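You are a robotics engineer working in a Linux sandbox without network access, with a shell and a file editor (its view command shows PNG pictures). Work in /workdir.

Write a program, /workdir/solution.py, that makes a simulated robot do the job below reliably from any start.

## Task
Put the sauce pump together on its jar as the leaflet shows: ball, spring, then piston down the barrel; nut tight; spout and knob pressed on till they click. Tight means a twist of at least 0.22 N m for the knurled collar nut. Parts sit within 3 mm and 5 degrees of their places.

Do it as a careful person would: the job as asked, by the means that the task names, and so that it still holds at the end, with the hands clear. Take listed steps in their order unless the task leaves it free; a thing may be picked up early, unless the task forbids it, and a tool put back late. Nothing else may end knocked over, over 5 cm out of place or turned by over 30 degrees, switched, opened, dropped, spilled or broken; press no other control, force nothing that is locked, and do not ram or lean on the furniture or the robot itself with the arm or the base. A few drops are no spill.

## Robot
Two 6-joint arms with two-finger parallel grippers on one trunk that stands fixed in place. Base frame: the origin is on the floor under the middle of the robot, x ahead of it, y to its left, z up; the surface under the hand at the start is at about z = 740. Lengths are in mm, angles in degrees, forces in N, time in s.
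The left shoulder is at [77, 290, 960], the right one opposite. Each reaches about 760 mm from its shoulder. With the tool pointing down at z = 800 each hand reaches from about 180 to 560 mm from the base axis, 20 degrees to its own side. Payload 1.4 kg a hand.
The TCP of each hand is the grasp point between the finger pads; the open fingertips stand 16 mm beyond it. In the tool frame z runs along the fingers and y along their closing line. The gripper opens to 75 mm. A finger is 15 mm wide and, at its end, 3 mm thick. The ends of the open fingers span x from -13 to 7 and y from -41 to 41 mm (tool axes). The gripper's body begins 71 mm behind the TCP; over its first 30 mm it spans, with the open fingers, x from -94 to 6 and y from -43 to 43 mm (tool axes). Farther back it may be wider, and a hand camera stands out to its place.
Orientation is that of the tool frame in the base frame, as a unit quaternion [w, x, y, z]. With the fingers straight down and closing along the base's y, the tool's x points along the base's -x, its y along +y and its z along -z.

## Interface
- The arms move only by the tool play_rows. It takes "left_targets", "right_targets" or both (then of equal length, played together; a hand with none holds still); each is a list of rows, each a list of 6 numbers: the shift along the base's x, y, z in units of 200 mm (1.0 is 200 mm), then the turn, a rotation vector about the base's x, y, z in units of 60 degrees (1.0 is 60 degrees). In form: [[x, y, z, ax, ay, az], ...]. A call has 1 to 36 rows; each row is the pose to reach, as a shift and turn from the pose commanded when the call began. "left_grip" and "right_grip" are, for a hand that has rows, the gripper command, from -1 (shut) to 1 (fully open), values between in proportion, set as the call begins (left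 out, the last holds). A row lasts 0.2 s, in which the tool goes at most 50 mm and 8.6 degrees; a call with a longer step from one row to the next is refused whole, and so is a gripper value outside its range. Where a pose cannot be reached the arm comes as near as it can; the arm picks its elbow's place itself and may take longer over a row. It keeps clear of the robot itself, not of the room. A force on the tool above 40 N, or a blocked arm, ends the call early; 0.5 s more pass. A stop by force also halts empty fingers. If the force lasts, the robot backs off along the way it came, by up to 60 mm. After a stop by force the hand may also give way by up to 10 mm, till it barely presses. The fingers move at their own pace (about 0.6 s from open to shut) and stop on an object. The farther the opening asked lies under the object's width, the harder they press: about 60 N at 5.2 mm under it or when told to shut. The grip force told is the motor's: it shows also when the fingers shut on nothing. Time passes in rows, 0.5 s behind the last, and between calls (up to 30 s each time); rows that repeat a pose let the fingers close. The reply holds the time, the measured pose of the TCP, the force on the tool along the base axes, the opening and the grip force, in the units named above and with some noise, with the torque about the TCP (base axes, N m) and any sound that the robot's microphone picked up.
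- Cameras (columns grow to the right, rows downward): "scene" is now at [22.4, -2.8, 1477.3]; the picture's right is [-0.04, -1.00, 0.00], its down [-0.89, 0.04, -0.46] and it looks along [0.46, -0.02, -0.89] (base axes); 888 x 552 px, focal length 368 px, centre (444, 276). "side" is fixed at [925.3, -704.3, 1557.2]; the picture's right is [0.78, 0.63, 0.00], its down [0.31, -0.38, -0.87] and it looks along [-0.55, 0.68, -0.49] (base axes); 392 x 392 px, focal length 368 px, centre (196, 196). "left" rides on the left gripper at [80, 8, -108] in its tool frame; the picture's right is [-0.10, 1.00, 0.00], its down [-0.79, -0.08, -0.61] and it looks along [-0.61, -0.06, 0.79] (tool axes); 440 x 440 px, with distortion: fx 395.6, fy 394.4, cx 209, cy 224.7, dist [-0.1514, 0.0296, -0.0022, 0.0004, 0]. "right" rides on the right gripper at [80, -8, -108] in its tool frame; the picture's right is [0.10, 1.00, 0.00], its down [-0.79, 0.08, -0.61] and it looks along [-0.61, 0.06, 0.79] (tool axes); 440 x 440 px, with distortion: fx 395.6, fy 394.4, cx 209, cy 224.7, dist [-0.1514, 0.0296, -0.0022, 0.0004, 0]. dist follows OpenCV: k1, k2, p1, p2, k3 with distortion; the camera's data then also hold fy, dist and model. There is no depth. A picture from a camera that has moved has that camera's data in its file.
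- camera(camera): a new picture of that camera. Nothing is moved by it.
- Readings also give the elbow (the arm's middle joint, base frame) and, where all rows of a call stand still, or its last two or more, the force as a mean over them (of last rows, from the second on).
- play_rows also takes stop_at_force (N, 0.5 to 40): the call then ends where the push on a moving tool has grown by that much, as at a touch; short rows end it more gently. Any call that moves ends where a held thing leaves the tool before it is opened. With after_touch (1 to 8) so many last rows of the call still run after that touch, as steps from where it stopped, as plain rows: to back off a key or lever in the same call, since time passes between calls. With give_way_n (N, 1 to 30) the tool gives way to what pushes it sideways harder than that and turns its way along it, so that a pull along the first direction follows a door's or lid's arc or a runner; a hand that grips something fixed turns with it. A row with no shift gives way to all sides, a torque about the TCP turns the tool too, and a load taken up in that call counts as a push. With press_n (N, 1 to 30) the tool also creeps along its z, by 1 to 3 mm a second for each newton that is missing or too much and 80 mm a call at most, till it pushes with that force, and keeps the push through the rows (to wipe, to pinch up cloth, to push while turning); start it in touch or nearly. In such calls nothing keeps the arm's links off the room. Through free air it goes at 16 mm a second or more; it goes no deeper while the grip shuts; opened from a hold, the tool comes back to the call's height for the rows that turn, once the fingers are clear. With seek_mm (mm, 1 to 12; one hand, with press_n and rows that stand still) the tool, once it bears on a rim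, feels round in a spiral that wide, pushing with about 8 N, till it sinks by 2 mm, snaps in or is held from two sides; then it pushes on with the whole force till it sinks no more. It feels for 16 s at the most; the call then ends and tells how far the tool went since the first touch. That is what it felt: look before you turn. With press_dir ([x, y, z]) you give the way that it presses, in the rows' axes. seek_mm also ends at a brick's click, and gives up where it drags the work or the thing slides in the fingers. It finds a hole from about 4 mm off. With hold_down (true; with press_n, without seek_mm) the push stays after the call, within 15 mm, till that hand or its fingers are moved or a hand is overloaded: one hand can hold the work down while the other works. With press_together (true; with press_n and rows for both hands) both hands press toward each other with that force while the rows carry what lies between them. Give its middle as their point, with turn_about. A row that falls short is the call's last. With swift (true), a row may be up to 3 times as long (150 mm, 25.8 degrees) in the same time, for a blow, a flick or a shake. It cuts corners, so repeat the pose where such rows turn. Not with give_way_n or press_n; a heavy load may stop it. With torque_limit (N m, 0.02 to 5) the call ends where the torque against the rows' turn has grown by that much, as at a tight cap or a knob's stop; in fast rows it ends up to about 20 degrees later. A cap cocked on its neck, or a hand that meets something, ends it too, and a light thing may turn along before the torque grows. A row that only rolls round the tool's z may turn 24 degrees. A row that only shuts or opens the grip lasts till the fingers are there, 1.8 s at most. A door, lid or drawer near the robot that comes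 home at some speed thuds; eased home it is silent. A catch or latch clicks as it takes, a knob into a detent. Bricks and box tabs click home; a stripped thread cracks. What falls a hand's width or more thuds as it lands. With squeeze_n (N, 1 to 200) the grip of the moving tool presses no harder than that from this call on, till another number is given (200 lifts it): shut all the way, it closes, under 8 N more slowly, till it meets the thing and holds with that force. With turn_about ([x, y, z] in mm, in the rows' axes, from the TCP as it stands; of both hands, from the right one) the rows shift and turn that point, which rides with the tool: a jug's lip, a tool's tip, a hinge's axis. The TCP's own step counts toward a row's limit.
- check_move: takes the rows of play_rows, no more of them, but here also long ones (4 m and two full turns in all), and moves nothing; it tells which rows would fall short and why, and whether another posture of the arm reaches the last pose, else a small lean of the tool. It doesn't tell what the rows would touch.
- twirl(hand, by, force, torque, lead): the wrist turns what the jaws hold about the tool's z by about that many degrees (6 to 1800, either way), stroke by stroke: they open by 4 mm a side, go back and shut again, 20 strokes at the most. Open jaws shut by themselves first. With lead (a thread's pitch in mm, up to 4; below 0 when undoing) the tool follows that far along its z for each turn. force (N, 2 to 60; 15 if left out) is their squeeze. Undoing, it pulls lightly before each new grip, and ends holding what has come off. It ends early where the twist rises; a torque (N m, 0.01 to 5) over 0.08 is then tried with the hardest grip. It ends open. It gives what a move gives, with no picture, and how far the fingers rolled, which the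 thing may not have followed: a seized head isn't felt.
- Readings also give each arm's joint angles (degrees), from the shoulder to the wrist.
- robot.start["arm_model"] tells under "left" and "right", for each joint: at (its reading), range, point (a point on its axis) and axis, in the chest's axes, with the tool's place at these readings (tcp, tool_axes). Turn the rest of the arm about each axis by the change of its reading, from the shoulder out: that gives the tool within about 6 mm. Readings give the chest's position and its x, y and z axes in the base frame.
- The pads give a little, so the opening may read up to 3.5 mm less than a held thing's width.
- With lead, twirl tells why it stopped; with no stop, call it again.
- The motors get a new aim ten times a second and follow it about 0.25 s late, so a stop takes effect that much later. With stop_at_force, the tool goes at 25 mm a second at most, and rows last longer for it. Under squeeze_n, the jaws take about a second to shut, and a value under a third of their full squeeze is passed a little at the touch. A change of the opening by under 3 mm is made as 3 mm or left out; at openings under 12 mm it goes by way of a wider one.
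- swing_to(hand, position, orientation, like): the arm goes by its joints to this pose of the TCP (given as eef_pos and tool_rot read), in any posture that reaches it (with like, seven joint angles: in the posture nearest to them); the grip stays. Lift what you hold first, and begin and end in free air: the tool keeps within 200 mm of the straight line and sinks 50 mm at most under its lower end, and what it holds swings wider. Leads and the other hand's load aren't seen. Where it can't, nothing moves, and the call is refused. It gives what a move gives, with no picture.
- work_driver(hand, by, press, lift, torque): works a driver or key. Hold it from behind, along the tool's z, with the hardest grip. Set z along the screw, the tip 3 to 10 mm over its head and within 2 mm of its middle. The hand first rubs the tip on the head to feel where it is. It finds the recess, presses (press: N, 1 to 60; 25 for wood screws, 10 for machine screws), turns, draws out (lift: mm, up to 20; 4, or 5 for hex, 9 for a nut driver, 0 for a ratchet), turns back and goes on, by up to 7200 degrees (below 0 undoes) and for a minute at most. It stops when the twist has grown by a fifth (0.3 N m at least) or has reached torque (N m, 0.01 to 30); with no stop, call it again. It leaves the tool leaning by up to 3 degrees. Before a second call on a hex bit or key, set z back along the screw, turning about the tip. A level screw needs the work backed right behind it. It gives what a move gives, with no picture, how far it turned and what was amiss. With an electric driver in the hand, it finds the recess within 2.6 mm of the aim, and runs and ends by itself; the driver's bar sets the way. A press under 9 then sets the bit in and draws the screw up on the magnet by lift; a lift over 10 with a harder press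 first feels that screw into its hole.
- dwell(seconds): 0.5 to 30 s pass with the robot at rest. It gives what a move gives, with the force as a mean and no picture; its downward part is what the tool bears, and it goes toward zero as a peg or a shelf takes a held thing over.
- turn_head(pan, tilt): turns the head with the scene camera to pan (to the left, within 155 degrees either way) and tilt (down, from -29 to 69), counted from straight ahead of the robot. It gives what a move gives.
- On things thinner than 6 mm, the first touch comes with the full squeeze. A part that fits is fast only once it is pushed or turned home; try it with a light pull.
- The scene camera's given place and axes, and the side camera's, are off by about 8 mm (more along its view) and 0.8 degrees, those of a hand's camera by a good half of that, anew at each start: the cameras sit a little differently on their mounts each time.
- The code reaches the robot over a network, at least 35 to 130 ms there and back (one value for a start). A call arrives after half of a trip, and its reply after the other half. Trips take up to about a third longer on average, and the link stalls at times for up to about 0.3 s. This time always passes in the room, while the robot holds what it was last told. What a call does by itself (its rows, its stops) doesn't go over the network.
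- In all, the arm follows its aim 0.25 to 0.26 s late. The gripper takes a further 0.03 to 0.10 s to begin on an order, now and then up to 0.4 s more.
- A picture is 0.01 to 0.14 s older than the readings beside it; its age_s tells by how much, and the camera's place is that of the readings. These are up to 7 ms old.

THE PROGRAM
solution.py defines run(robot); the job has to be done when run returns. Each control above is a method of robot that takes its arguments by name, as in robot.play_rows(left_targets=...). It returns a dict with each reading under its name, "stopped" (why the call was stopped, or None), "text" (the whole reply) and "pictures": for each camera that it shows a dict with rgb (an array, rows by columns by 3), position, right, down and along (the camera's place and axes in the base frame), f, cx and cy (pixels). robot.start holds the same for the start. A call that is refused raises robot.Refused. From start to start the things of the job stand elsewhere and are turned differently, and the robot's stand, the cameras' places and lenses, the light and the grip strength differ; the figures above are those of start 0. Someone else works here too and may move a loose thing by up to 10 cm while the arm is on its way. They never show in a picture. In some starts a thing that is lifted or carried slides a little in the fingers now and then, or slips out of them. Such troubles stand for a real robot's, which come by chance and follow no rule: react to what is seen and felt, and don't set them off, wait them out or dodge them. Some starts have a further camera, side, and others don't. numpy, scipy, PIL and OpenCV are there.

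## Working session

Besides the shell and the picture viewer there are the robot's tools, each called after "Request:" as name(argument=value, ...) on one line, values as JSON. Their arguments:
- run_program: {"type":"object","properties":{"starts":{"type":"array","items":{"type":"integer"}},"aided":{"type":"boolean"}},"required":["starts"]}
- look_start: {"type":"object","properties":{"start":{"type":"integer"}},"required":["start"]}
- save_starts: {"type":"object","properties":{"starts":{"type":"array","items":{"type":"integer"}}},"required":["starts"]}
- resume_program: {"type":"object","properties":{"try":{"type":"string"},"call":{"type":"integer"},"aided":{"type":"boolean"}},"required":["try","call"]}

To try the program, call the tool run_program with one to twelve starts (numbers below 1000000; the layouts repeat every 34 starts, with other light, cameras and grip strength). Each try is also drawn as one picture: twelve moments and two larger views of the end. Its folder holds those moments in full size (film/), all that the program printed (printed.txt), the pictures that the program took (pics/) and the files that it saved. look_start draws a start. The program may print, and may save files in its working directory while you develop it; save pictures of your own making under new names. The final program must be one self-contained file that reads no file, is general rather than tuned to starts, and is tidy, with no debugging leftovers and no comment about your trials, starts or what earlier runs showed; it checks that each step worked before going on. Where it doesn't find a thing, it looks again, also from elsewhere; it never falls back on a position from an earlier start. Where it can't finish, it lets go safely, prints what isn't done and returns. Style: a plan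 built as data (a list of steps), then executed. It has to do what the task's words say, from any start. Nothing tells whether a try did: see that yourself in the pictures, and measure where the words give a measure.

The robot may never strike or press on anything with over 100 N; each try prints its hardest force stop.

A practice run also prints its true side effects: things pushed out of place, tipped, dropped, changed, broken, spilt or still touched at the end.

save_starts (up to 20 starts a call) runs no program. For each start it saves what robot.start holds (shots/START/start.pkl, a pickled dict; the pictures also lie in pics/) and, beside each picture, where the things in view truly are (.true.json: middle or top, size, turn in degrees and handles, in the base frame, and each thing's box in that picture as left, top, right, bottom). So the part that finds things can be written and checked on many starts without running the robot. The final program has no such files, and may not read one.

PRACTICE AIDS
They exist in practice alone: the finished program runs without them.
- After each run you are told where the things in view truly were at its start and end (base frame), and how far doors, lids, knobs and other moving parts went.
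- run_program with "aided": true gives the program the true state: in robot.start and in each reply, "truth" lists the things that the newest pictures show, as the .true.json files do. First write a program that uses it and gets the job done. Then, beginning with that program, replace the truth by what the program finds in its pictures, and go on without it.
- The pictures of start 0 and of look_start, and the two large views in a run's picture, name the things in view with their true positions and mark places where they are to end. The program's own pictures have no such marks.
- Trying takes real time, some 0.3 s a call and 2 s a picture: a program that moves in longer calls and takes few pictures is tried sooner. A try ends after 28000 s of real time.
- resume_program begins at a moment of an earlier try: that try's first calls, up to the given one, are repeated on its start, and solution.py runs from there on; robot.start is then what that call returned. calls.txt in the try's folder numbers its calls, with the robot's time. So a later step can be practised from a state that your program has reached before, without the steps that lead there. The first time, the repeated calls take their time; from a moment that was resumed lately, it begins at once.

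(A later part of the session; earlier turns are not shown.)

```bash
cd /workdir && cat src/j_hands.py
```

```text
# ---------------------------------------------------------------- handling

HIDDEN = ("ball", "spring")  # these cannot be seen once they are in place
PRESS_FORCES = (6, 10, 14, 18, 23, 28, 34)
WATCHES = ((0.0, 32), (35.0, 45), (-35.0, 20))  # turn and pitch of the watching camera
PITCH = 3.0   # of the nut's thread
TIGHT = 0.42  # N m read at the hand; friction in the wrist is part of that


class Hands:
    """Takes parts, and keeps track of the one that is held."""

    def __init__(self, robot):
        self.rig = Rig(robot)
        self.belief, self.space = self.rig.belief, Space(self.rig)
        self.eyes, self.planner = Eyes(self.rig, self.space), Planner(self.space)
        self.scout = Scout(self.eyes)
        self.held, self.grasp = None, None
        self.watches = dict.fromkeys(PARTS, 0)
        self.missed = {}  # where a part was believed to be when the hand's camera did not show it

    def grips(self, hand, hold):
        return -4.5 < self.rig.gap(hand) - hold.width < 3.5

    def check_still_there(self, name, hand):
        """Fails if the hand's camera should show the part and does not, unless that was so before."""
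        fit, place = self.eyes.look(hand).get(name), self.scout.middle(name)
        if fit and not fit.accepted:
            self.belief.loosen(name, spread_of(2, 1, 1.5, 3 if SHAPES[name].turns or name in LYING else 0))
            fit = self.eyes.track(self.eyes.picture, [name], 0.48).get(name)
        if fit and not fit.accepted and norm(place - self.missed.get(name, 0)) > 4:
            self.missed[name] = place
            self.eyes.sure.discard(name)
            raise Failed(f"the {name} is not where it was")
        self.scout.lay_flat(name)

    def pick(self, name, grasp, lift):
        rig, belief, hand, hold = self.rig, self.belief, grasp.hand, grasp.hold

        def tool_at(height):
            return shifted(belief.where(name) @ grasp.ready, height * UP)

        self.space.reach(hand, [tool_at(APPROACH[-1]), tool_at(0)])
        rig.set_gap(hand, grasp.opening, 200)
        belief.loosen(name, spread_of(0.8, 0, 0, 1.0 if SHAPES[name].turns else 0))
        self.check_still_there(name, hand)
        rig.go(hand, rig.line(hand, tool_at(16)), 20)
        self.check_still_there(name, hand)
        rig.settle(hand, tool_at(0), 0.8)
        note("at grasp", name, difference(belief.tool(hand), tool_at(0)))
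        rig.set_gap(hand, 0, hold.squeeze)
        note("gap", rig.gap(hand), rig.squeeze(hand))
        if not self.grips(hand, hold):
            self.eyes.sure.discard(name)
            raise Failed(f"the fingers did not close on the {name}")
        T = inverse(belief.tool(hand)) @ belief.where(name)
        R = turn_onto(T[:3, 2], unit(T[:3, 2] * [1, 0, 1])) @ T[:3, :3]
        belief.put(name, pose(R, place_of(T, hold.middle) * [1, 0, 1] - R @ hold.middle),
                   np.diag(np.square([0.5, 0.2, 0.5, 0.5, 0.5, 0.5])), hand)
        self.held, self.grasp = name, grasp
        rig.rise(hand, lift)
        self.look_at_load([hand], 0.7 + abs(grasp.swing) / 15)

    def loosen_grip(self, amount):
        """Allows for the held part having slid and swung between the pads."""
        T, hold = self.belief.value[self.held], self.grasp.hold
        lever = moved_to(place_of(T, hold.middle), T[:3, 3])
        slide = lever @ np.diag(np.square([1.0, 0.08, 1.0, 0.2, 2.2, 0.2])) @ lever.T
        spin = np.r_[0, 0, 0, T[:3, 2]] * (1.2 if SHAPES[self.held].turns else 0.1)
        self.belief.loosen(self.held, amount ** 2 * (slide + np.outer(spin, spin)))

    def follow_load(self, picture):
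        """Matches the held part; it counts as having slid only if that explains the picture far better."""
        name, before = self.held, self.belief.P.copy()
        stayed = self.eyes.agreement(picture, name)
        self.loosen_grip(4)
        slid = self.eyes.agreement(picture, name)
        if slid < max(0.7, stayed + (0.2 if name == "spring" else 0.08)):
            self.belief.P = before
        note("load", picture.camera, stayed, slid)
        self.eyes.track(picture, [name], 0.6)

    def look_at_load(self, cameras, slack):
        """Measures how the part sits in the hand, and lists what else was seen."""
        name, seen = self.held, set()
        if not self.grips(self.grasp.hand, self.grasp.hold):
            raise Failed(f"the {name} has slipped out")
        self.loosen_grip(slack)
        for camera in cameras:
            seen.update(thing for thing, fit in self.eyes.look(camera, without=name).items() if fit.accepted)
            if name != "ball":
                self.follow_load(self.eyes.picture)
        note("in hand", difference(self.belief.value[name], inverse(self.grasp.T)), self.rig.gap(self.grasp.hand))
        return seen

    def let_go(self, hand, gap, holder=None):
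        """Opens the fingers; a part that they held is taken to stay about where it is."""
        name, self.held = self.held, None
        self.belief.place(name, self.belief.where(name), spread_of(1, 2.5, 1.5, 1.5), like=name, holder=holder)
        self.rig.set_gap(hand, gap, 200)

    def free_hands(self):
        """After a mishap: an empty hand opens, and both go up into free air."""
        if self.held and not self.grips(self.grasp.hand, self.grasp.hold):
            name = self.held
            self.let_go(self.grasp.hand, self.grasp.opening)
            self.eyes.sure.discard(name)
        for hand in BASES:
            if not self.space.load(hand):
                self.rig.set_gap(hand, self.rig.opening[hand], 200)
            for _ in range(4):
                clouds = gripper_clouds(self.rig.gap(hand)) + self.space.load(hand)
                if self.space.clearance(hand, self.belief.links[hand][None], clouds, self.space.obstacles(hand)) > 10:
                    break
                self.rig.rise(hand, 30)


class Fitting:
    """The held part on its way into a seat."""

    def __init__(self, hands, seat):
        self.hands, self.seat = hands, seat
        self.rig, self.belief, self.planner = hands.rig, hands.belief, hands.planner
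        self.name, self.hand, self.hold = hands.held, hands.grasp.hand, hands.grasp.hold
        held = replace(hands.grasp, T=inverse(self.belief.value[self.name]))
        _, self.spin, self.drop = self.planner.best_put(self.name, held, seat)
        self.cameras = [self.hand]

    def tool_at(self, height):
        """The tool's pose that holds the part so high over its seat."""
        seat = self.seat
        T = self.planner.seat_pose(seat) @ pose(p=height * seat.T[2, :3])
        if seat.guide:
            tip = place_of(self.belief.where(seat.guide), SHAPES[seat.guide].points[:, 2].max() * UP)
            aside = place_of(inverse(T), tip) * [1, 1, 0]
            T = T @ pose(p=aside * ramp(height, 0.1 * seat.mouth, 0.8 * seat.mouth))
        return spun(T, self.spin, inverse(self.belief.value[self.name]))

    def in_seat(self):
        """The part's pose as seen from its seat."""
        return inverse(self.planner.seat_pose(self.seat)) @ self.belief.where(self.name)

    def height(self):
        return self.in_seat()[:3, 3] @ self.seat.T[2, :3]

    def off(self):
        X = self.in_seat()
        return np.r_[X[:3, 3], X[:2, 2] / RAD, heading(X[:3, 0])]

    def motors_at(self, height):
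        return self.belief.motors_for(self.hand, self.tool_at(height))[0]

    def shoulder_stroke(self, depth):
        """The turn of the shoulder that lowers the part by depth; the other joints stay stuck."""
        reach = norm((self.planner.seat_pose(self.seat)[:3, 3] - BASES[self.hand])[:2]) - SHOULDER[0]
        return np.array([0, depth / reach / RAD, 0, 0, 0, 0])

    def watch(self):
        """Brings the other hand's camera to see the seat from the side, each time in another way."""
        belief, other, eyes = self.belief, OTHER[self.hand], self.hands.eyes
        tools = np.array([self.tool_at(self.seat.mouth + 28), self.tool_at(self.drop)])
        point = place_of(self.planner.seat_pose(self.seat), (self.seat.mouth + 8) * UP)
        turn, pitch = WATCHES[self.hands.watches[self.name] % len(WATCHES)]
        self.hands.watches[self.name] += 1
        sight = about(2, turn) @ tools[0, :3, :3] @ belief.value[self.hand][:3, 2]
        goals = eyes.viewpoints(other, point, 170, 330, 40, list(belief.motors_for(self.hand, tools)[0]), sight, pitch)
        self.cameras = [self.hand, other if self.hands.space.travel_to_any(other, goals) else "scene"]

    def approach(self):
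        mouth = self.seat.mouth
        over = mouth + (28 if self.belief.motors_for(self.hand, self.tool_at(mouth + 28))[1] > 3 else 14)
        self.hands.space.reach(self.hand, [self.tool_at(over), self.tool_at(self.drop)])
        if self.seat.holder:
            self.watch()
        self.look(0.5)

    def look(self, slack):
        """Measures part and seat anew, and fails if the jar is not where it was."""
        seen = self.hands.look_at_load(self.cameras, slack)
        stack = {"jar", "lid", self.seat.holder, self.seat.guide} - {self.name}
        if self.seat.holder and not stack & seen and not self.hands.eyes.sees(self.hands.eyes.look("scene"), "jar"):
            self.hands.eyes.sure.discard("jar")
            raise Failed("the jar is not where it was")

    def align(self):
        """Brings the part, by eye, to just over the mouth."""
        belief, hand = self.belief, self.hand
        for rounds in range(4):
            aim = belief.arm_at(hand, self.motors_at(self.seat.mouth) - self.shoulder_stroke(5))[2]
            miss = difference(belief.where(self.name), aim @ belief.value[self.name])
            note("miss", miss)
            if rounds and norm(miss[:2]) < 0.55 + 0.2 * rounds and abs(miss[2]) < 2 and norm(miss[3:]) < 2.5:
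                return
            self.rig.settle(hand, aim, 0.5, belief.value[self.name][:3, 3])
            self.look(0.15)

    def sinks_to(self, height, wiggles):
        """Whether the part gets down to this height, if need be with wiggling under a light push."""
        for size in wiggles:
            if self.height() > height:
                point = self.belief.where(self.name)[:3, 3]
                motors = self.rig.pushing(self.hand, self.rig.commanded(self.hand), point, 1.0)
                self.rig.play(self.hand, self.rig.shake(motors, size))
                note("wiggle", self.off(), self.rig.force(self.hand))
        return self.height() <= height

    def enter(self):
        """Lowers the part through the mouth; tells whether it went in."""
        way = self.seat.mouth - self.drop
        aim, stroke = self.rig.commanded(self.hand), self.shoulder_stroke(5 + min(way + 3, 11))
        self.rig.play(self.hand, [aim + share * stroke for share in (0.2, 0.4, 0.6, 0.8, 1, 1)])
        note("entry", self.off(), self.rig.force(self.hand), "drop", self.drop)
        return self.sinks_to(self.seat.mouth - min(3.0, way - 3), (0.5, 0.9))

    def lower(self, spare):
        """Goes on down to where the fingers let go; tells whether the part gets there."""
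        if self.height() > self.drop + 1:
            self.rig.go(self.hand, self.rig.line(self.hand, self.tool_at(self.drop - 2)), 8)
            note("down", self.off(), self.rig.force(self.hand))
        return self.sinks_to(self.drop + spare, (0.4, 0.7, 0.9))

    def insert(self, spare=2.5):
        self.approach()
        for _ in range(3):
            self.align()
            if self.enter() and self.lower(spare):
                return
            self.rig.go(self.hand, self.rig.line(self.hand, self.tool_at(self.seat.mouth + 14)), 10)
            self.belief.loosen(self.seat.guide or self.seat.holder, spread_of(1.2, 0.3, 0.5, 0.3))
            self.watch()
            self.look(2.0)
        raise Failed(f"the {self.name} did not go into its place")

    def press_till_click(self, heard_before):
        """Presses the part down harder and harder; tells whether it has clicked home."""
        rig, hand = self.rig, self.hand
        rest, point = self.motors_at(self.height()), self.belief.where(self.name)[:3, 3] + 12 * UP

        def clicked():
            return any("snap" in sound or "click" in sound for sound in rig.sounds[heard_before:])

        for force in PRESS_FORCES:
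            if not clicked():
                rig.go(hand, [rig.pushing(hand, rest, point, force)], 10, hold=2)
                note("press", force, self.off(), rig.force(hand))
        rig.go(hand, [self.motors_at(0.5) if clicked() else rest], 10, hold=2)
        note("pressed", self.off(), rig.force(hand))
        return clicked()

    def set_down(self):
        """Stands or lays the part on the board."""
        self.approach()
        self.rig.settle(self.hand, self.tool_at(self.drop + 5), 1.0)
        self.look(0.5)
        self.rig.go(self.hand, self.rig.line(self.hand, self.tool_at(self.drop - 2)), 4)
        note("set down", self.off(), self.rig.force(self.hand))
        self.sinks_to(self.drop + 2, (0.3,))

    def release(self):
        """Lets go and draws back; the part is expected in its seat."""
        seat, belief = self.seat, self.belief
        X = pose(about(2, heading(self.in_seat()[:3, 0])))
        self.hands.let_go(self.hand, min(self.hold.width + 13, OPEN))
        belief.place(self.name, self.planner.seat_pose(seat) @ X, spread_of(1, 2, 1.2, 2), seat.holder, seat.holder)
        self.rig.rise(self.hand, 24)

    def verify(self):
        """Fails unless a camera shows the part in its seat."""
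        name, eyes, scout = self.name, self.hands.eyes, self.hands.scout
        seen = [eyes.sees(eyes.look(camera), name) for camera in self.cameras]
        for pitch in (35, 50):
            if not any(seen):
                self.belief.loosen(name, spread_of(2, 5, 5, 4))
                eyes.sure.discard(name)
                picture = scout.look_at(scout.middle(name), 190, 330, 40, pitch=pitch,
                                        apart=self.belief.where(eyes.picture.camera)[:3, 2])
                seen.append(picture is not None and eyes.sees(eyes.track(picture, [name], 0.62), name))
        if not any(seen):
            raise Failed(f"the {name} is not to be seen in its place")
        eyes.sure.add(name)
        X = self.in_seat()
        note("seated", name, self.off())
        if norm(X[:2, 3]) > 3 or abs(X[2, 3]) > 2.8 or tilt_of(X) > 5:
            raise Failed(f"the {name} does not sit in its place")
        H = self.belief.relative(name, self.seat.holder)[1][:5]
        self.belief.insist(H, np.r_[-X[:3, 3], rotvec(turn_onto(X[:3, 2], UP))[:2]], [0.5, 0.5, 0.6, 0.8, 0.8])


class Screwing:
    """A nut being turned down its thread. The light grip slips before the thread can strip."""

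    def __init__(self, hands, name, seat):
        self.hands, self.name, self.seat = hands, name, seat
        self.rig, self.belief, self.planner = hands.rig, hands.belief, hands.planner
        self.grasp, self.spins = self.planner.strokes(name, max(self.height(), 0))
        self.hand, self.span = self.grasp.hand, self.spins[0] - self.spins[-1]
        self.at, self.squeeze = len(self.spins) // 2, self.grasp.hold.squeeze
        note("== strokes", self.hand, "lean", angle_between(self.grasp.T[:3, 2], -UP), self.span, "height", self.height())

    def height(self):
        return (inverse(self.planner.seat_pose(self.seat)) @ self.belief.where(self.name))[2, 3]

    def tools(self, sinking):
        """The tool's poses along a stroke that begins at the nut's present height."""
        heights = np.maximum(self.height() - sinking * (self.spins[0] - self.spins) / 360 * PITCH, 0)
        centre = self.planner.seat_pose(self.seat)[:3, 3]
        return shifted(spun(pose(p=centre), self.spins, self.grasp.T), np.outer(heights - 0.5, UP))

    def approach(self):
        self.hands.space.park(OTHER[self.hand])
        self.rig.set_gap(self.hand, OPEN, 200)
        self.hands.space.reach(self.hand, [shifted(self.tools(False)[self.at], 14 * UP)])
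        self.hands.eyes.look(self.hand)

    def stroke(self):
        """Takes the nut and turns it as far as the wrist goes; gives the greatest twist felt."""
        rig, belief, hand = self.rig, self.belief, self.hand
        back = belief.motors_for(hand, self.tools(False)[self.at::-1])[0]
        rig.settle(hand, self.tools(False)[0], 1.5, by_way_of=back)
        rig.set_gap(hand, 0, self.squeeze)
        if not self.hands.grips(hand, self.grasp.hold):
            raise Failed(f"the fingers did not close on the {self.name}")
        path, twists, self.at = belief.motors_for(hand, self.tools(True))[0], [0.0], 0
        free = np.sum(self.spins[0] - self.spins < (self.height() - 0.55) / PITCH * 360)
        while self.at < len(path) - 1 and twists[-1] < TIGHT and np.sum(np.array(twists) > 0.2) < 3:
            end = max(self.at + 1, free - 1)
            rig.go(hand, path[self.at + 1:end + 1])
            twists.append(rig.twist(hand))
            self.at = end
        note("stroke", self.height(), np.array(twists) * 100, rig.gap(hand), rig.squeeze(hand), rig.force(hand))
        twist = max(twists)
        if twist > 0.2 or rig.squeeze(hand) < 11:
            self.squeeze = min(self.squeeze + 4, 36)
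        rig.set_gap(hand, OPEN, 200)
        sunk = np.clip((self.spins[0] - self.spins[self.at]) / 360 * PITCH, 0, max(self.height(), 0))
        belief.value[self.name] = shifted(belief.value[self.name], -sunk * UP)
        belief.loosen(self.name, spread_of(0.1, 0.5, 0.3, 0))
        self.hands.eyes.look(hand)
        return twist
```

```bash
cd /workdir && cat src/a_math.py src/b_shapes.py src/c_parts.py
```

```text
"""Assembles the sauce pump on its jar with two arms.

Every part has a geometric model. Fitting the models to the pictures feeds one
Kalman filter that holds the parts' poses together with the errors of the arms'
joints and of the cameras' mounts. Grasps and paths are planned against that
estimate, and PLAN, at the end of the file, lists the steps.
Lengths are in mm, angles in degrees, forces in N.
"""
import functools
import itertools
from dataclasses import dataclass, replace

import cv2
import numpy as np
from scipy.spatial import ConvexHull
from scipy.spatial.transform import Rotation

TABLE_Z = 740.0
BOARD_Z = 750.0
UP = np.array([0.0, 0.0, 1.0])
RAD = np.pi / 180


class Failed(Exception):
    """A step did not work this time; it may be tried again."""


class NoWay(Failed):
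    """An arm cannot get there as things stand; nothing has moved."""


# ---------------------------------------------------------------- geometry

def norm(v, keepdims=False):
    return np.sqrt(np.sum(np.square(v), axis=-1, keepdims=keepdims))


def unit(v):
    v = np.asarray(v, float)
    return v / np.maximum(norm(v, keepdims=True), 1e-9)


def ramp(value, low, high):
    return np.clip((value - low) / (high - low), 0, 1)


def wrap(angle):
    return (angle + 180) % 360 - 180


def heading(v):
    return np.degrees(np.arctan2(v[..., 1], v[..., 0]))


def angle_between(a, b):
    return np.degrees(np.arccos(np.clip(np.sum(unit(a) * unit(b), axis=-1), -1, 1)))


def rot(vector):
    """Rotation matrices from rotation vectors."""
    return Rotation.from_rotvec(np.array(vector, float), degrees=True).as_matrix()


def rotvec(R):
    return Rotation.from_matrix(np.array(R)).as_rotvec(degrees=True)


def about(axis, angle):
    """Rotation matrices about the x, y or z axis (0, 1, 2)."""
    c, s = np.cos(np.radians(angle)), np.sin(np.radians(angle))
    i, j = (axis + 1) % 3, (axis + 2) % 3
    R = np.zeros(np.shape(angle) + (3, 3))
    R[..., axis, axis] = 1
    R[..., i, i], R[..., j, j], R[..., i, j], R[..., j, i] = c, c, -s, s
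    return R


def turn_onto(a, b):
    """The smallest rotation that takes direction a to direction b."""
    axis = np.cross(a, b)
    if norm(axis) < 1e-9:
        axis = np.cross(a, [0.6, 0.8, 0.0] if abs(a[2]) > 0.5 else UP)
    return rot(unit(axis) * angle_between(a, b))


def pose(R=None, p=(0.0, 0.0, 0.0)):
    """4 x 4 poses from rotations and positions (either may be a stack)."""
    R, p = np.eye(3) if R is None else np.asarray(R), np.asarray(p, float)
    T = np.zeros(np.broadcast_shapes(R.shape[:-2], p.shape[:-1]) + (4, 4))
    T[..., :3, :3], T[..., :3, 3], T[..., 3, 3] = R, p, 1
    return T


def inverse(T):
    R = np.swapaxes(T[..., :3, :3], -1, -2)
    return pose(R, -(R @ T[..., :3, 3:])[..., 0])


def carry(T, points):
    """Points (n x 3) taken through a pose or a stack of poses."""
    return np.asarray(points, float) @ np.swapaxes(T[..., :3, :3], -1, -2) + T[..., None, :3, 3]


def place_of(T, point):
    return T[..., :3, :3] @ np.asarray(point, float) + T[..., :3, 3]


def shifted(T, offset):
    return pose(T[..., :3, :3], T[..., :3, 3] + offset)


def nudged(T, delta):
    """T shifted by delta[:3] and turned about its own origin by delta[3:]."""
    return pose(rot(delta[3:]) @ T[:3, :3], T[:3, 3] + delta[:3])


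def difference(T, base):
    """The delta for which nudged(base, delta) is T."""
    turn = T[..., :3, :3] @ np.swapaxes(base[..., :3, :3], -1, -2)
    return np.concatenate([T[..., :3, 3] - base[..., :3, 3], rotvec(turn)], axis=-1)


def skew(v):
    return np.cross(np.eye(3), np.asarray(v, float)[..., None, :])


def tilt_of(T):
    return angle_between(T[..., :3, 2], UP)


# ---------------------------------------------------------------- the arm

BASES = {"left": np.array([60.0, 300.0, 960.0]), "right": np.array([60.0, -300.0, 960.0])}
SHOULDER = np.array([20.0, 0.0, 0.0])
UPPER_ARM = np.array([0.0, 0.0, 264.0])
FOREARM = np.array([245.0, 0.0, 60.0])
WRIST = np.array([0.0, 0.0, -74.0])
HAND = np.array([44.0, 0.0, 166.3])
DOWN = np.diag([-1.0, 1.0, -1.0])
# Joint angles here count from: upper arm upright, forearm level, tool down.
JOINT_LOW = np.array([-145.0, -88.0, -88.0, -178.0, -88.0, -118.0])
JOINT_HIGH = np.array([145.0, 118.0, 85.0, -2.0, 88.0, 118.0])


def chain(hand, q):
    """Points on the six joints, their axes, and the tool's pose."""
    q = np.asarray(q, float)
    yaw = about(2, q[..., 0])
    pitch = [yaw @ about(1, q[..., 1:n].sum(-1)) for n in (2, 3, 4)]
    shoulder = BASES[hand] + yaw @ SHOULDER
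    elbow = shoulder + pitch[0] @ UPPER_ARM
    knuckle = elbow + pitch[1] @ FOREARM
    wrist = knuckle + pitch[2] @ WRIST
    R = pitch[2] @ about(0, q[..., 4]) @ about(2, q[..., 5]) @ DOWN
    points = np.stack([BASES[hand] + 0 * wrist, shoulder, elbow, knuckle, wrist, wrist], -2)
    axes = np.stack([yaw[..., 2]] + [yaw[..., 1]] * 3 + [pitch[2][..., 0], -R[..., 2]], -2)
    return points, axes, pose(R, wrist + R @ HAND)


def forward(hand, q):
    return chain(hand, q)[2]


def room_of(q):
    """How many degrees joint angles keep from the joints' ends and from a stretched elbow."""
    bend = q[..., 2] + np.degrees(np.arctan2(FOREARM[0], FOREARM[2]))
    return np.minimum(np.minimum(q - JOINT_LOW, JOINT_HIGH - q).min(-1), (bend - 8) / 2)


def solve(hand, T):
    """Joint angles for tool poses, and their room."""
    R = T[..., :3, :3]
    wrist = T[..., :3, 3] - R @ HAND - BASES[hand]
    q0 = heading(wrist)
    local = about(2, -q0) @ R @ DOWN
    pitch = np.degrees(np.arctan2(local[..., 0, 2], local[..., 2, 2]))
    q4 = -np.degrees(np.arcsin(np.clip(local[..., 1, 2], -1, 1)))
    q5 = np.degrees(np.arctan2(local[..., 1, 0], local[..., 1, 1]))
    reach = (about(2, -q0) @ wrist[..., None])[..., 0] - SHOULDER - about(1, pitch) @ WRIST
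    a, b, d = norm(UPPER_ARM), norm(FOREARM), norm(reach)
    cosine = (d * d - a * a - b * b) / (2 * a * b)
    bend = np.arccos(np.clip(cosine, -1, 1))
    q1 = np.degrees(np.arctan2(reach[..., 0], reach[..., 2])
                    - np.arctan2(b * np.sin(bend), a + b * np.cos(bend)))
    q2 = np.degrees(bend - np.arctan2(FOREARM[0], FOREARM[2]))
    q = np.stack([q0, q1, q2, wrap(pitch - q1 - q2 + 90) - 90, q4, q5], -1)
    return q, np.where(np.abs(cosine) < 1, room_of(q), -99.0)


def gravity_torques(hand, q):
    """Roughly what the arm's own weight asks of each joint (N m)."""
    points, axes, T = chain(hand, q)
    masses = [(1.2, (points[..., 1, :] + points[..., 2, :]) / 2, 2),
              (1.0, (points[..., 2, :] + points[..., 3, :]) / 2, 3),
              (0.45, (points[..., 3, :] + points[..., 4, :]) / 2, 4),
              (0.4, points[..., 4, :], 5),
              (0.8, place_of(T, [-35, 0, -110]), 6)]
    torques = np.zeros(np.shape(q))
    for mass, centre, joints in masses:
        moments = np.cross(centre[..., None, :] - points, -9.81e-3 * mass * UP)
        torques[..., :joints] += np.sum(moments * axes, -1)[..., :joints]
    return torques


def reading_pose(reply, hand):
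    w, x, y, z = reply[hand + "_tool_rot"]
    return pose(Rotation.from_quat([x, y, z, w]).as_matrix(), reply[hand + "_eef_pos"])


def camera_pose(picture):
    u, _, v = np.linalg.svd(np.array([picture["right"], picture["down"], picture["along"]]).T)
    return pose(u @ v, picture["position"])


# ---------------------------------------------------------------- shapes

class Solid:
    """A profile of (r, z) corners swept round the z axis, or round a core rectangle.

    The profile runs anticlockwise. A third number at a corner tells how well it
    shows as a crease (1 if left out); below 0 it is not matched at all.
    """
    GRID = 0.25
    PAD = 3.0

    def __init__(self, colour, profile, core=(0.0, 0.0), at=None):
        self.colour = colour
        self.corners = np.array([c[:2] for c in profile], float)
        self.crease = np.array([c[2] if len(c) > 2 else 1.0 for c in profile])
        self.core = np.array(core, float)
        self.at = pose() if at is None else at
        self.back = inverse(self.at)
        self.sides = np.roll(self.corners, -1, 0) - self.corners
        self.normals = unit(self.sides[:, ::-1] * [1, -1])
        self.low = np.array([0.0, self.corners[:, 1].min() - self.PAD])
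        self.high = self.corners.max(0) + self.PAD
        self.reach = norm(self.core) + self.corners[:, 0].max()
        self.middle = place_of(self.at, [0, 0, (self.low[1] + self.high[1]) / 2])
        self.radius = np.hypot(self.reach, np.ptp(self.corners[:, 1]) / 2)
        self.field = self._distance_field()

    def _distance_field(self):
        cells = np.meshgrid(*[np.arange(a, b + self.GRID, self.GRID)
                              for a, b in zip(self.low, self.high)], indexing="ij")
        cells = np.stack(cells, -1) + [1e-3, 1e-3]
        distance, inside = np.full(cells.shape[:2], 1e3), np.zeros(cells.shape[:2], bool)
        for corner, side in zip(self.corners, self.sides):
            d = cells - corner
            if corner[0] > 0 or side[0] != 0:
                t = np.clip(d @ side / (side @ side), 0, 1)
                distance = np.minimum(distance, norm(d - t[..., None] * side))
            if side[1] != 0:
                t = d[..., 1] / side[1]
                inside ^= (t >= 0) & (t < 1) & (d[..., 0] < t * side[0])
        return np.where(inside, -distance, distance).astype(np.float32)

    def distance(self, points):
        """Signed distance of points given in the part's frame."""
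        p = points @ self.back[:3, :3].T + self.back[:3, 3]
        r = np.hypot(np.maximum(np.abs(p[..., 0]) - self.core[0], 0),
                     np.maximum(np.abs(p[..., 1]) - self.core[1], 0))
        near_r, near_z = np.minimum(r, self.high[0]), np.clip(p[..., 2], self.low[1], self.high[1])
        d = self.field[(near_r / self.GRID + 0.5).astype(int),
                       ((near_z - self.low[1]) / self.GRID + 0.5).astype(int)]
        beyond = np.hypot(r - near_r, p[..., 2] - near_z)
        return np.where(beyond > 0, beyond + np.maximum(d - 1.2, 0), d)

    def ring(self, r, z, spacing):
        """Points round the sweep at (r, z), with their outward directions."""
        n = 4 * max(2, int(np.pi * r / 2 / spacing + 0.5))
        turn = (np.arange(n) + 0.5) * 2 * np.pi / n
        out = np.stack([np.cos(turn), np.sin(turn)], -1)
        feet = np.sign(out) * self.core
        for axis in (0, 1):
            n = int(2 * self.core[axis] / spacing)
            for side in (-1, 1) if n else ():
                direction = np.tile(np.eye(2)[1 - axis] * side, (n, 1))
                along = np.outer((np.arange(n) + 0.5) * 2 / n - 1, np.eye(2)[axis])
                out = np.vstack([out, direction])
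                feet = np.vstack([feet, (direction + along) * self.core])
        return np.c_[feet + r * out, np.full(len(out), z)], np.c_[out, np.zeros(len(out))]

    def skin(self, spacing):
        """Points on the surface with their normals, in the part's frame."""
        points, normals = [], []
        for corner, side, normal in zip(self.corners, self.sides, self.normals):
            if corner[0] == 0 and side[0] == 0:
                continue
            n = max(1, int(norm(side) / spacing + 0.5))
            for r, z in corner + np.outer((np.arange(n) + 0.5) / n, side):
                p, out = self.ring(r, z, spacing)
                keep = slice(None, None, int(np.clip(spacing / norm(side), 1, 4)))
                points.append(p[keep])
                normals.append((out * normal[0] + UP * normal[1])[keep])
            if normal[0] == 0 and min(corner[0], corner[0] + side[0]) == 0 and self.core.all():
                grid = [np.linspace(-a, a, int(2 * a / spacing) + 1) for a in self.core]
                p = np.array(list(itertools.product(*grid, [corner[1]])))
                points.append(p)
                normals.append(np.tile(UP * normal[1], (len(p), 1)))
        return carry(self.at, np.vstack(points)), np.vstack(normals) @ self.at[:3, :3].T

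    def outline(self, eye, spacing):
        """Edges facing the eye: rows of point, tangent, outward, weight, is-contour."""
        eye = place_of(self.back, eye)
        rows = []
        for i, (r, z) in enumerate(self.corners):
            if r == 0 or self.crease[i] < 0:
                continue
            p, out = self.ring(r, z, spacing)
            faces = [out * n[0] + UP * n[1] for n in (self.normals[i - 1], self.normals[i])]
            facing = [np.sum(face * (eye - p), -1) > 0 for face in faces]
            contour = facing[0] ^ facing[1]
            weight = np.where(contour, 1.0, self.crease[i] * (facing[0] & facing[1]))
            rows.append(np.c_[p, np.cross(UP, out), faces[0] + faces[1], weight, contour])
        feet = self.core * [[1, 1], [1, -1], [-1, 1], [-1, -1]] if self.core.any() else [self.core]
        for i, (corner, side, normal) in enumerate(zip(self.corners, self.sides, self.normals)):
            if abs(normal[0]) < 0.05 or (corner[0] == 0 and side[0] == 0):
                continue
            if max(self.crease[i], self.crease[(i + 1) % len(self.crease)]) < 0:
                continue
            n = max(1, int(norm(side) / spacing + 0.5))
            rz = corner + np.outer((np.arange(n) + 0.5) / n, side)
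            for foot, sign in itertools.product(feet, (-1, 1)):
                to_eye = eye[:2] - foot
                cosine = (corner[0] - normal[1] / normal[0] * (eye[2] - corner[1])) / norm(to_eye)
                if abs(cosine) >= 1:
                    continue
                turn = np.arctan2(to_eye[1], to_eye[0]) + sign * np.arccos(cosine)
                out = np.array([np.cos(turn), np.sin(turn), 0])
                if (out[:2] * foot < 0).any():
                    continue
                row = np.r_[unit(out * side[0] + UP * side[1]), out * normal[0] + UP * normal[1],
                            min(1.0, norm(side) / spacing), 1.0]
                rows.append(np.c_[foot + rz[:, :1] * out[:2], rz[:, 1], np.tile(row, (n, 1))])
        rows = np.vstack(rows) if rows else np.zeros((0, 11))
        rows = rows[rows[:, 9] > 0]
        R = self.at[:3, :3].T
        return np.c_[carry(self.at, rows[:, :3]), rows[:, 3:6] @ R, rows[:, 6:9] @ R, rows[:, 9:]]

    def hides(self, points, eye, slack):
        """Which points (in the part's frame) this solid hides from the eye."""
        ray = unit(eye - points)
        closest = np.sum((self.middle - points) * ray, -1)
        miss = norm(points + closest[:, None] * ray - self.middle)
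        half = np.sqrt(np.maximum((self.radius + 3) ** 2 - miss ** 2, 0))
        start, end = np.maximum(closest - half, 0.8), np.minimum(closest + half, norm(eye - points))
        hidden, some = np.zeros(len(points), bool), np.flatnonzero(end > start)
        if len(some):
            steps = np.linspace(0, 1, int(np.clip(self.radius, 14, 60))) ** 1.4
            t = start[some, None] + np.outer((end - start)[some], steps)
            samples = points[some, None] + t[..., None] * ray[some, None]
            hidden[some] = self.distance(samples).min(1) < slack
        return hidden


def cylinder(colour, radius, z0, z1, at=None, core=(0.0, 0.0), crease=(1, 1)):
    return Solid(colour, [(0, z0), (radius, z0, crease[0]), (radius, z1, crease[1]), (0, z1)],
                 core, at)


class MirrorBall(Solid):
    """Its clearest edge is the line at which it stops mirroring the board."""

    def __init__(self, radius):
        turns = np.linspace(0, np.pi, 17)
        super().__init__("mirror", [(round(radius * np.sin(t), 3), -radius * np.cos(t), 0) for t in turns],
                         at=pose(p=[0, 0, radius]))
        self.size = radius

    def outline(self, eye, spacing):
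        rim = super().outline(eye, spacing)
        rim[:, 9] *= 0.4
        to_eye = unit(eye - self.middle)
        horizon = unit(self.ring(1.0, -0.12, 0.17)[0])
        normals = unit(horizon + to_eye)
        along = unit(np.roll(normals, -1, 0) - np.roll(normals, 1, 0))
        weight = ramp(normals @ to_eye, 0.35, 0.55)
        line = np.c_[self.middle + self.size * normals, along, normals - UP, weight, 0 * weight]
        return np.vstack([rim, line[weight > 0]])


def tube(colour, radius, path):
    """Round pieces along a path; only their flanks count as edges."""
    pieces = []
    for a, b in zip(np.array(path, float), np.array(path[1:], float)):
        length = norm(b - a)
        profile = [(0, 0), (radius, 0, -1), (radius, length / 2, 0), (radius, length, -1), (0, length)]
        pieces.append(Solid(colour, profile, at=pose(turn_onto(UP, unit(b - a)), a)))
    return pieces


class Shape:
    """A rigid thing made of solids. A part's origin is the middle of its underside."""

    def __init__(self, *solids, turns=0):
        self.solids = solids
        self.turns = turns  # looks alike this often in a turn about z; 0 if round
        self.size = max(solid.radius for solid in solids)
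        self.width = 2 * solids[0].reach
        self.spacing = float(np.clip(self.size / 7, 2.5, 14))
        skins = [solid.skin(min(self.spacing, max(solid.radius / 3, 2.5))) for solid in solids]
        self.points = np.vstack([s[0] for s in skins])
        self.normals = np.vstack([s[1] for s in skins])
        self.colours = np.concatenate([[solid.colour] * len(s[0]) for solid, s in zip(solids, skins)])
        self.middle = (self.points.min(0) + self.points.max(0)) / 2
        self.radius = norm(self.points - self.middle).max() + 2
        self.rims = [carry(s.at, np.vstack([s.ring(r, z, self.spacing)[0] for r, z in s.corners]))
                     for s in solids]

    def lowest(self, R):
        """The point that is lowest in the attitude R."""
        rims = np.vstack(self.rims)
        return rims[np.argmin(rims @ R[2])]

    def distance(self, points):
        return np.min([solid.distance(points) for solid in self.solids], 0)

    def hides(self, points, eye, slack=-0.35):
        return np.any([solid.hides(points, eye, slack) for solid in self.solids], 0)


# ---------------------------------------------------------------- the things

SHAPES = {
    "board": Shape(cylinder("green", 15, -10, 0, core=(135, 405), crease=(0, 1)), turns=1),
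    "ring": Shape(Solid("white", [(17, 0, -1), (27, 0, 0), (27, 28), (18.5, 28, 0), (17, 26)])),
    "peg": Shape(Solid("white", [(0, 0), (8, 0, 0), (7.8, 18, 0), (6, 22), (0, 22)])),
    "tee": Shape(Solid("white", [(0, 0), (12, 0, 0), (7, 12.7, 0.3), (7, 18.5, -1), (0, 14.5)])),
    "stand": Shape(
        Solid("steel", [(0, 0), (16, 0, 0), (13, 10, -1), (5, 10, -1), (5, 22, -1), (0, 22)]),
        cylinder("steel", 1, 0, 25.5, at=pose(p=[60, 0, 0]), core=(3, 11), crease=(0, 1)), turns=1),
    "leaflet": Shape(
        cylinder("white", 1, -2, 0, core=(150, 209), crease=(0, 1),
                 at=pose(about(1, -61.0), [73, 0, 132])), turns=1),
    "jar": Shape(
        Solid("steel", [(0, 16), (8, 16, -1), (8, 120), (4.2, 120, -1), (4.2, 16.5, -1), (0, 16.5)],
              core=(57, 42)),
        Solid("black", [(0, 16.5), (5.8, 16.5, -1), (5.8, 120, -1), (5.7, 120), (5.7, 18, -1), (0, 18)],
              core=(55.4, 40.4)),
        cylinder("black", 8, 0, 16, core=(56.8, 41.8)), turns=2),
    "lid": Shape(
        cylinder("steel", 8.5, 8, 12, core=(58.4, 43.4), crease=(0, 1)),
        Solid("steel", [(0.1, 0, -1), (5, 0, -1), (5, 8, -1), (0.1, 8, -1)], core=(55, 40)),
        Solid("steel", [(17, 12, -1), (22, 12, 0.3), (21, 32), (17.3, 32)]), turns=2),
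    "barrel": Shape(
        Solid("white", [(4, 0, -1), (13, 0, 0), (16, 5, 0), (16, 100, 0), (21, 100, 0.5),
                        (21, 109.4, 0.7), (13.6, 110, 0.7), (13, 8, -1), (4, 4, -1)])),
    "ball": Shape(MirrorBall(7.5)),
    "spring": Shape(cylinder("wire", 11.5, 0.5, 63.7, crease=(0, 0))),
    "piston": Shape(
        Solid("blue", [(0, 0), (10.7, 0, 0), (11.8, 1.5, 0), (11.8, 14), (0, 14)]),
        Solid("steel", [(0, 14), (6, 14, 0.5), (6, 84, 0), (4.5, 87, 0.5), (0, 87)])),
    "bush": Shape(
        Solid("yellow", [(6.3, 0), (12.3, 0, 0), (12.3, 6.5, 0), (20.4, 6.5, 0.3), (20.5, 11.2),
                         (10.4, 11.3, 0.5), (10.5, 22.8, 0.3), (9, 24.3, 0.3), (6.3, 24.3)])),
    "nut": Shape(
        Solid("black", [(23, 0), (27.7, 0, 0), (27.9, 31), (11.1, 31), (11.1, 27, -1), (23, 27, -1)])),
    "spout": Shape(
        Solid("white", [(6, 0, -1), (12.9, 0, 0.3), (13, 29), (5.2, 30, 0.5), (4.2, 39, 0.7), (0, 39),
                        (0, 14), (6, 14, -1)]),
        *tube("white", 5.1, [(13, 0, 22), (78, 0, 21), (87.5, 0, 14), (91, 0, 0)]), turns=1),
    "knob": Shape(
        Solid("brown", [(5, 0), (17.7, 0, 0), (17.9, 14.2, 0.3), (15, 19.6, 0.5), (0, 19.6), (0, 10),
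                        (5, 10, -1)])),
}

# What is fixed on the board, in the board's frame.
FIXTURES = {
    "ring": pose(p=[70, 150, 0]),
    "peg": pose(p=[-80, 245, 0]),
    "tee": pose(p=[-80, 160, 0]),
    "stand": pose(about(2, -160.0), [90, -310, 0]),
}
# Parts that are kept on a fixture, and their pose on it.
KEPT = {"ball": ("tee", pose(p=[0, 0, 14.5])), "spout": ("stand", pose(p=[0, 0, 10]))}
# The tilt at which long parts lie on a level top.
LYING = {"barrel": 87.0, "spring": 90.0, "piston": 94.5}
# The height and radius of the two rims on which they then rest.
LYING_ON = {"barrel": [(5, 16), (100, 21)], "spring": [(2, 11.5), (62, 11.5)], "piston": [(14, 11.8), (84, 6)]}
```

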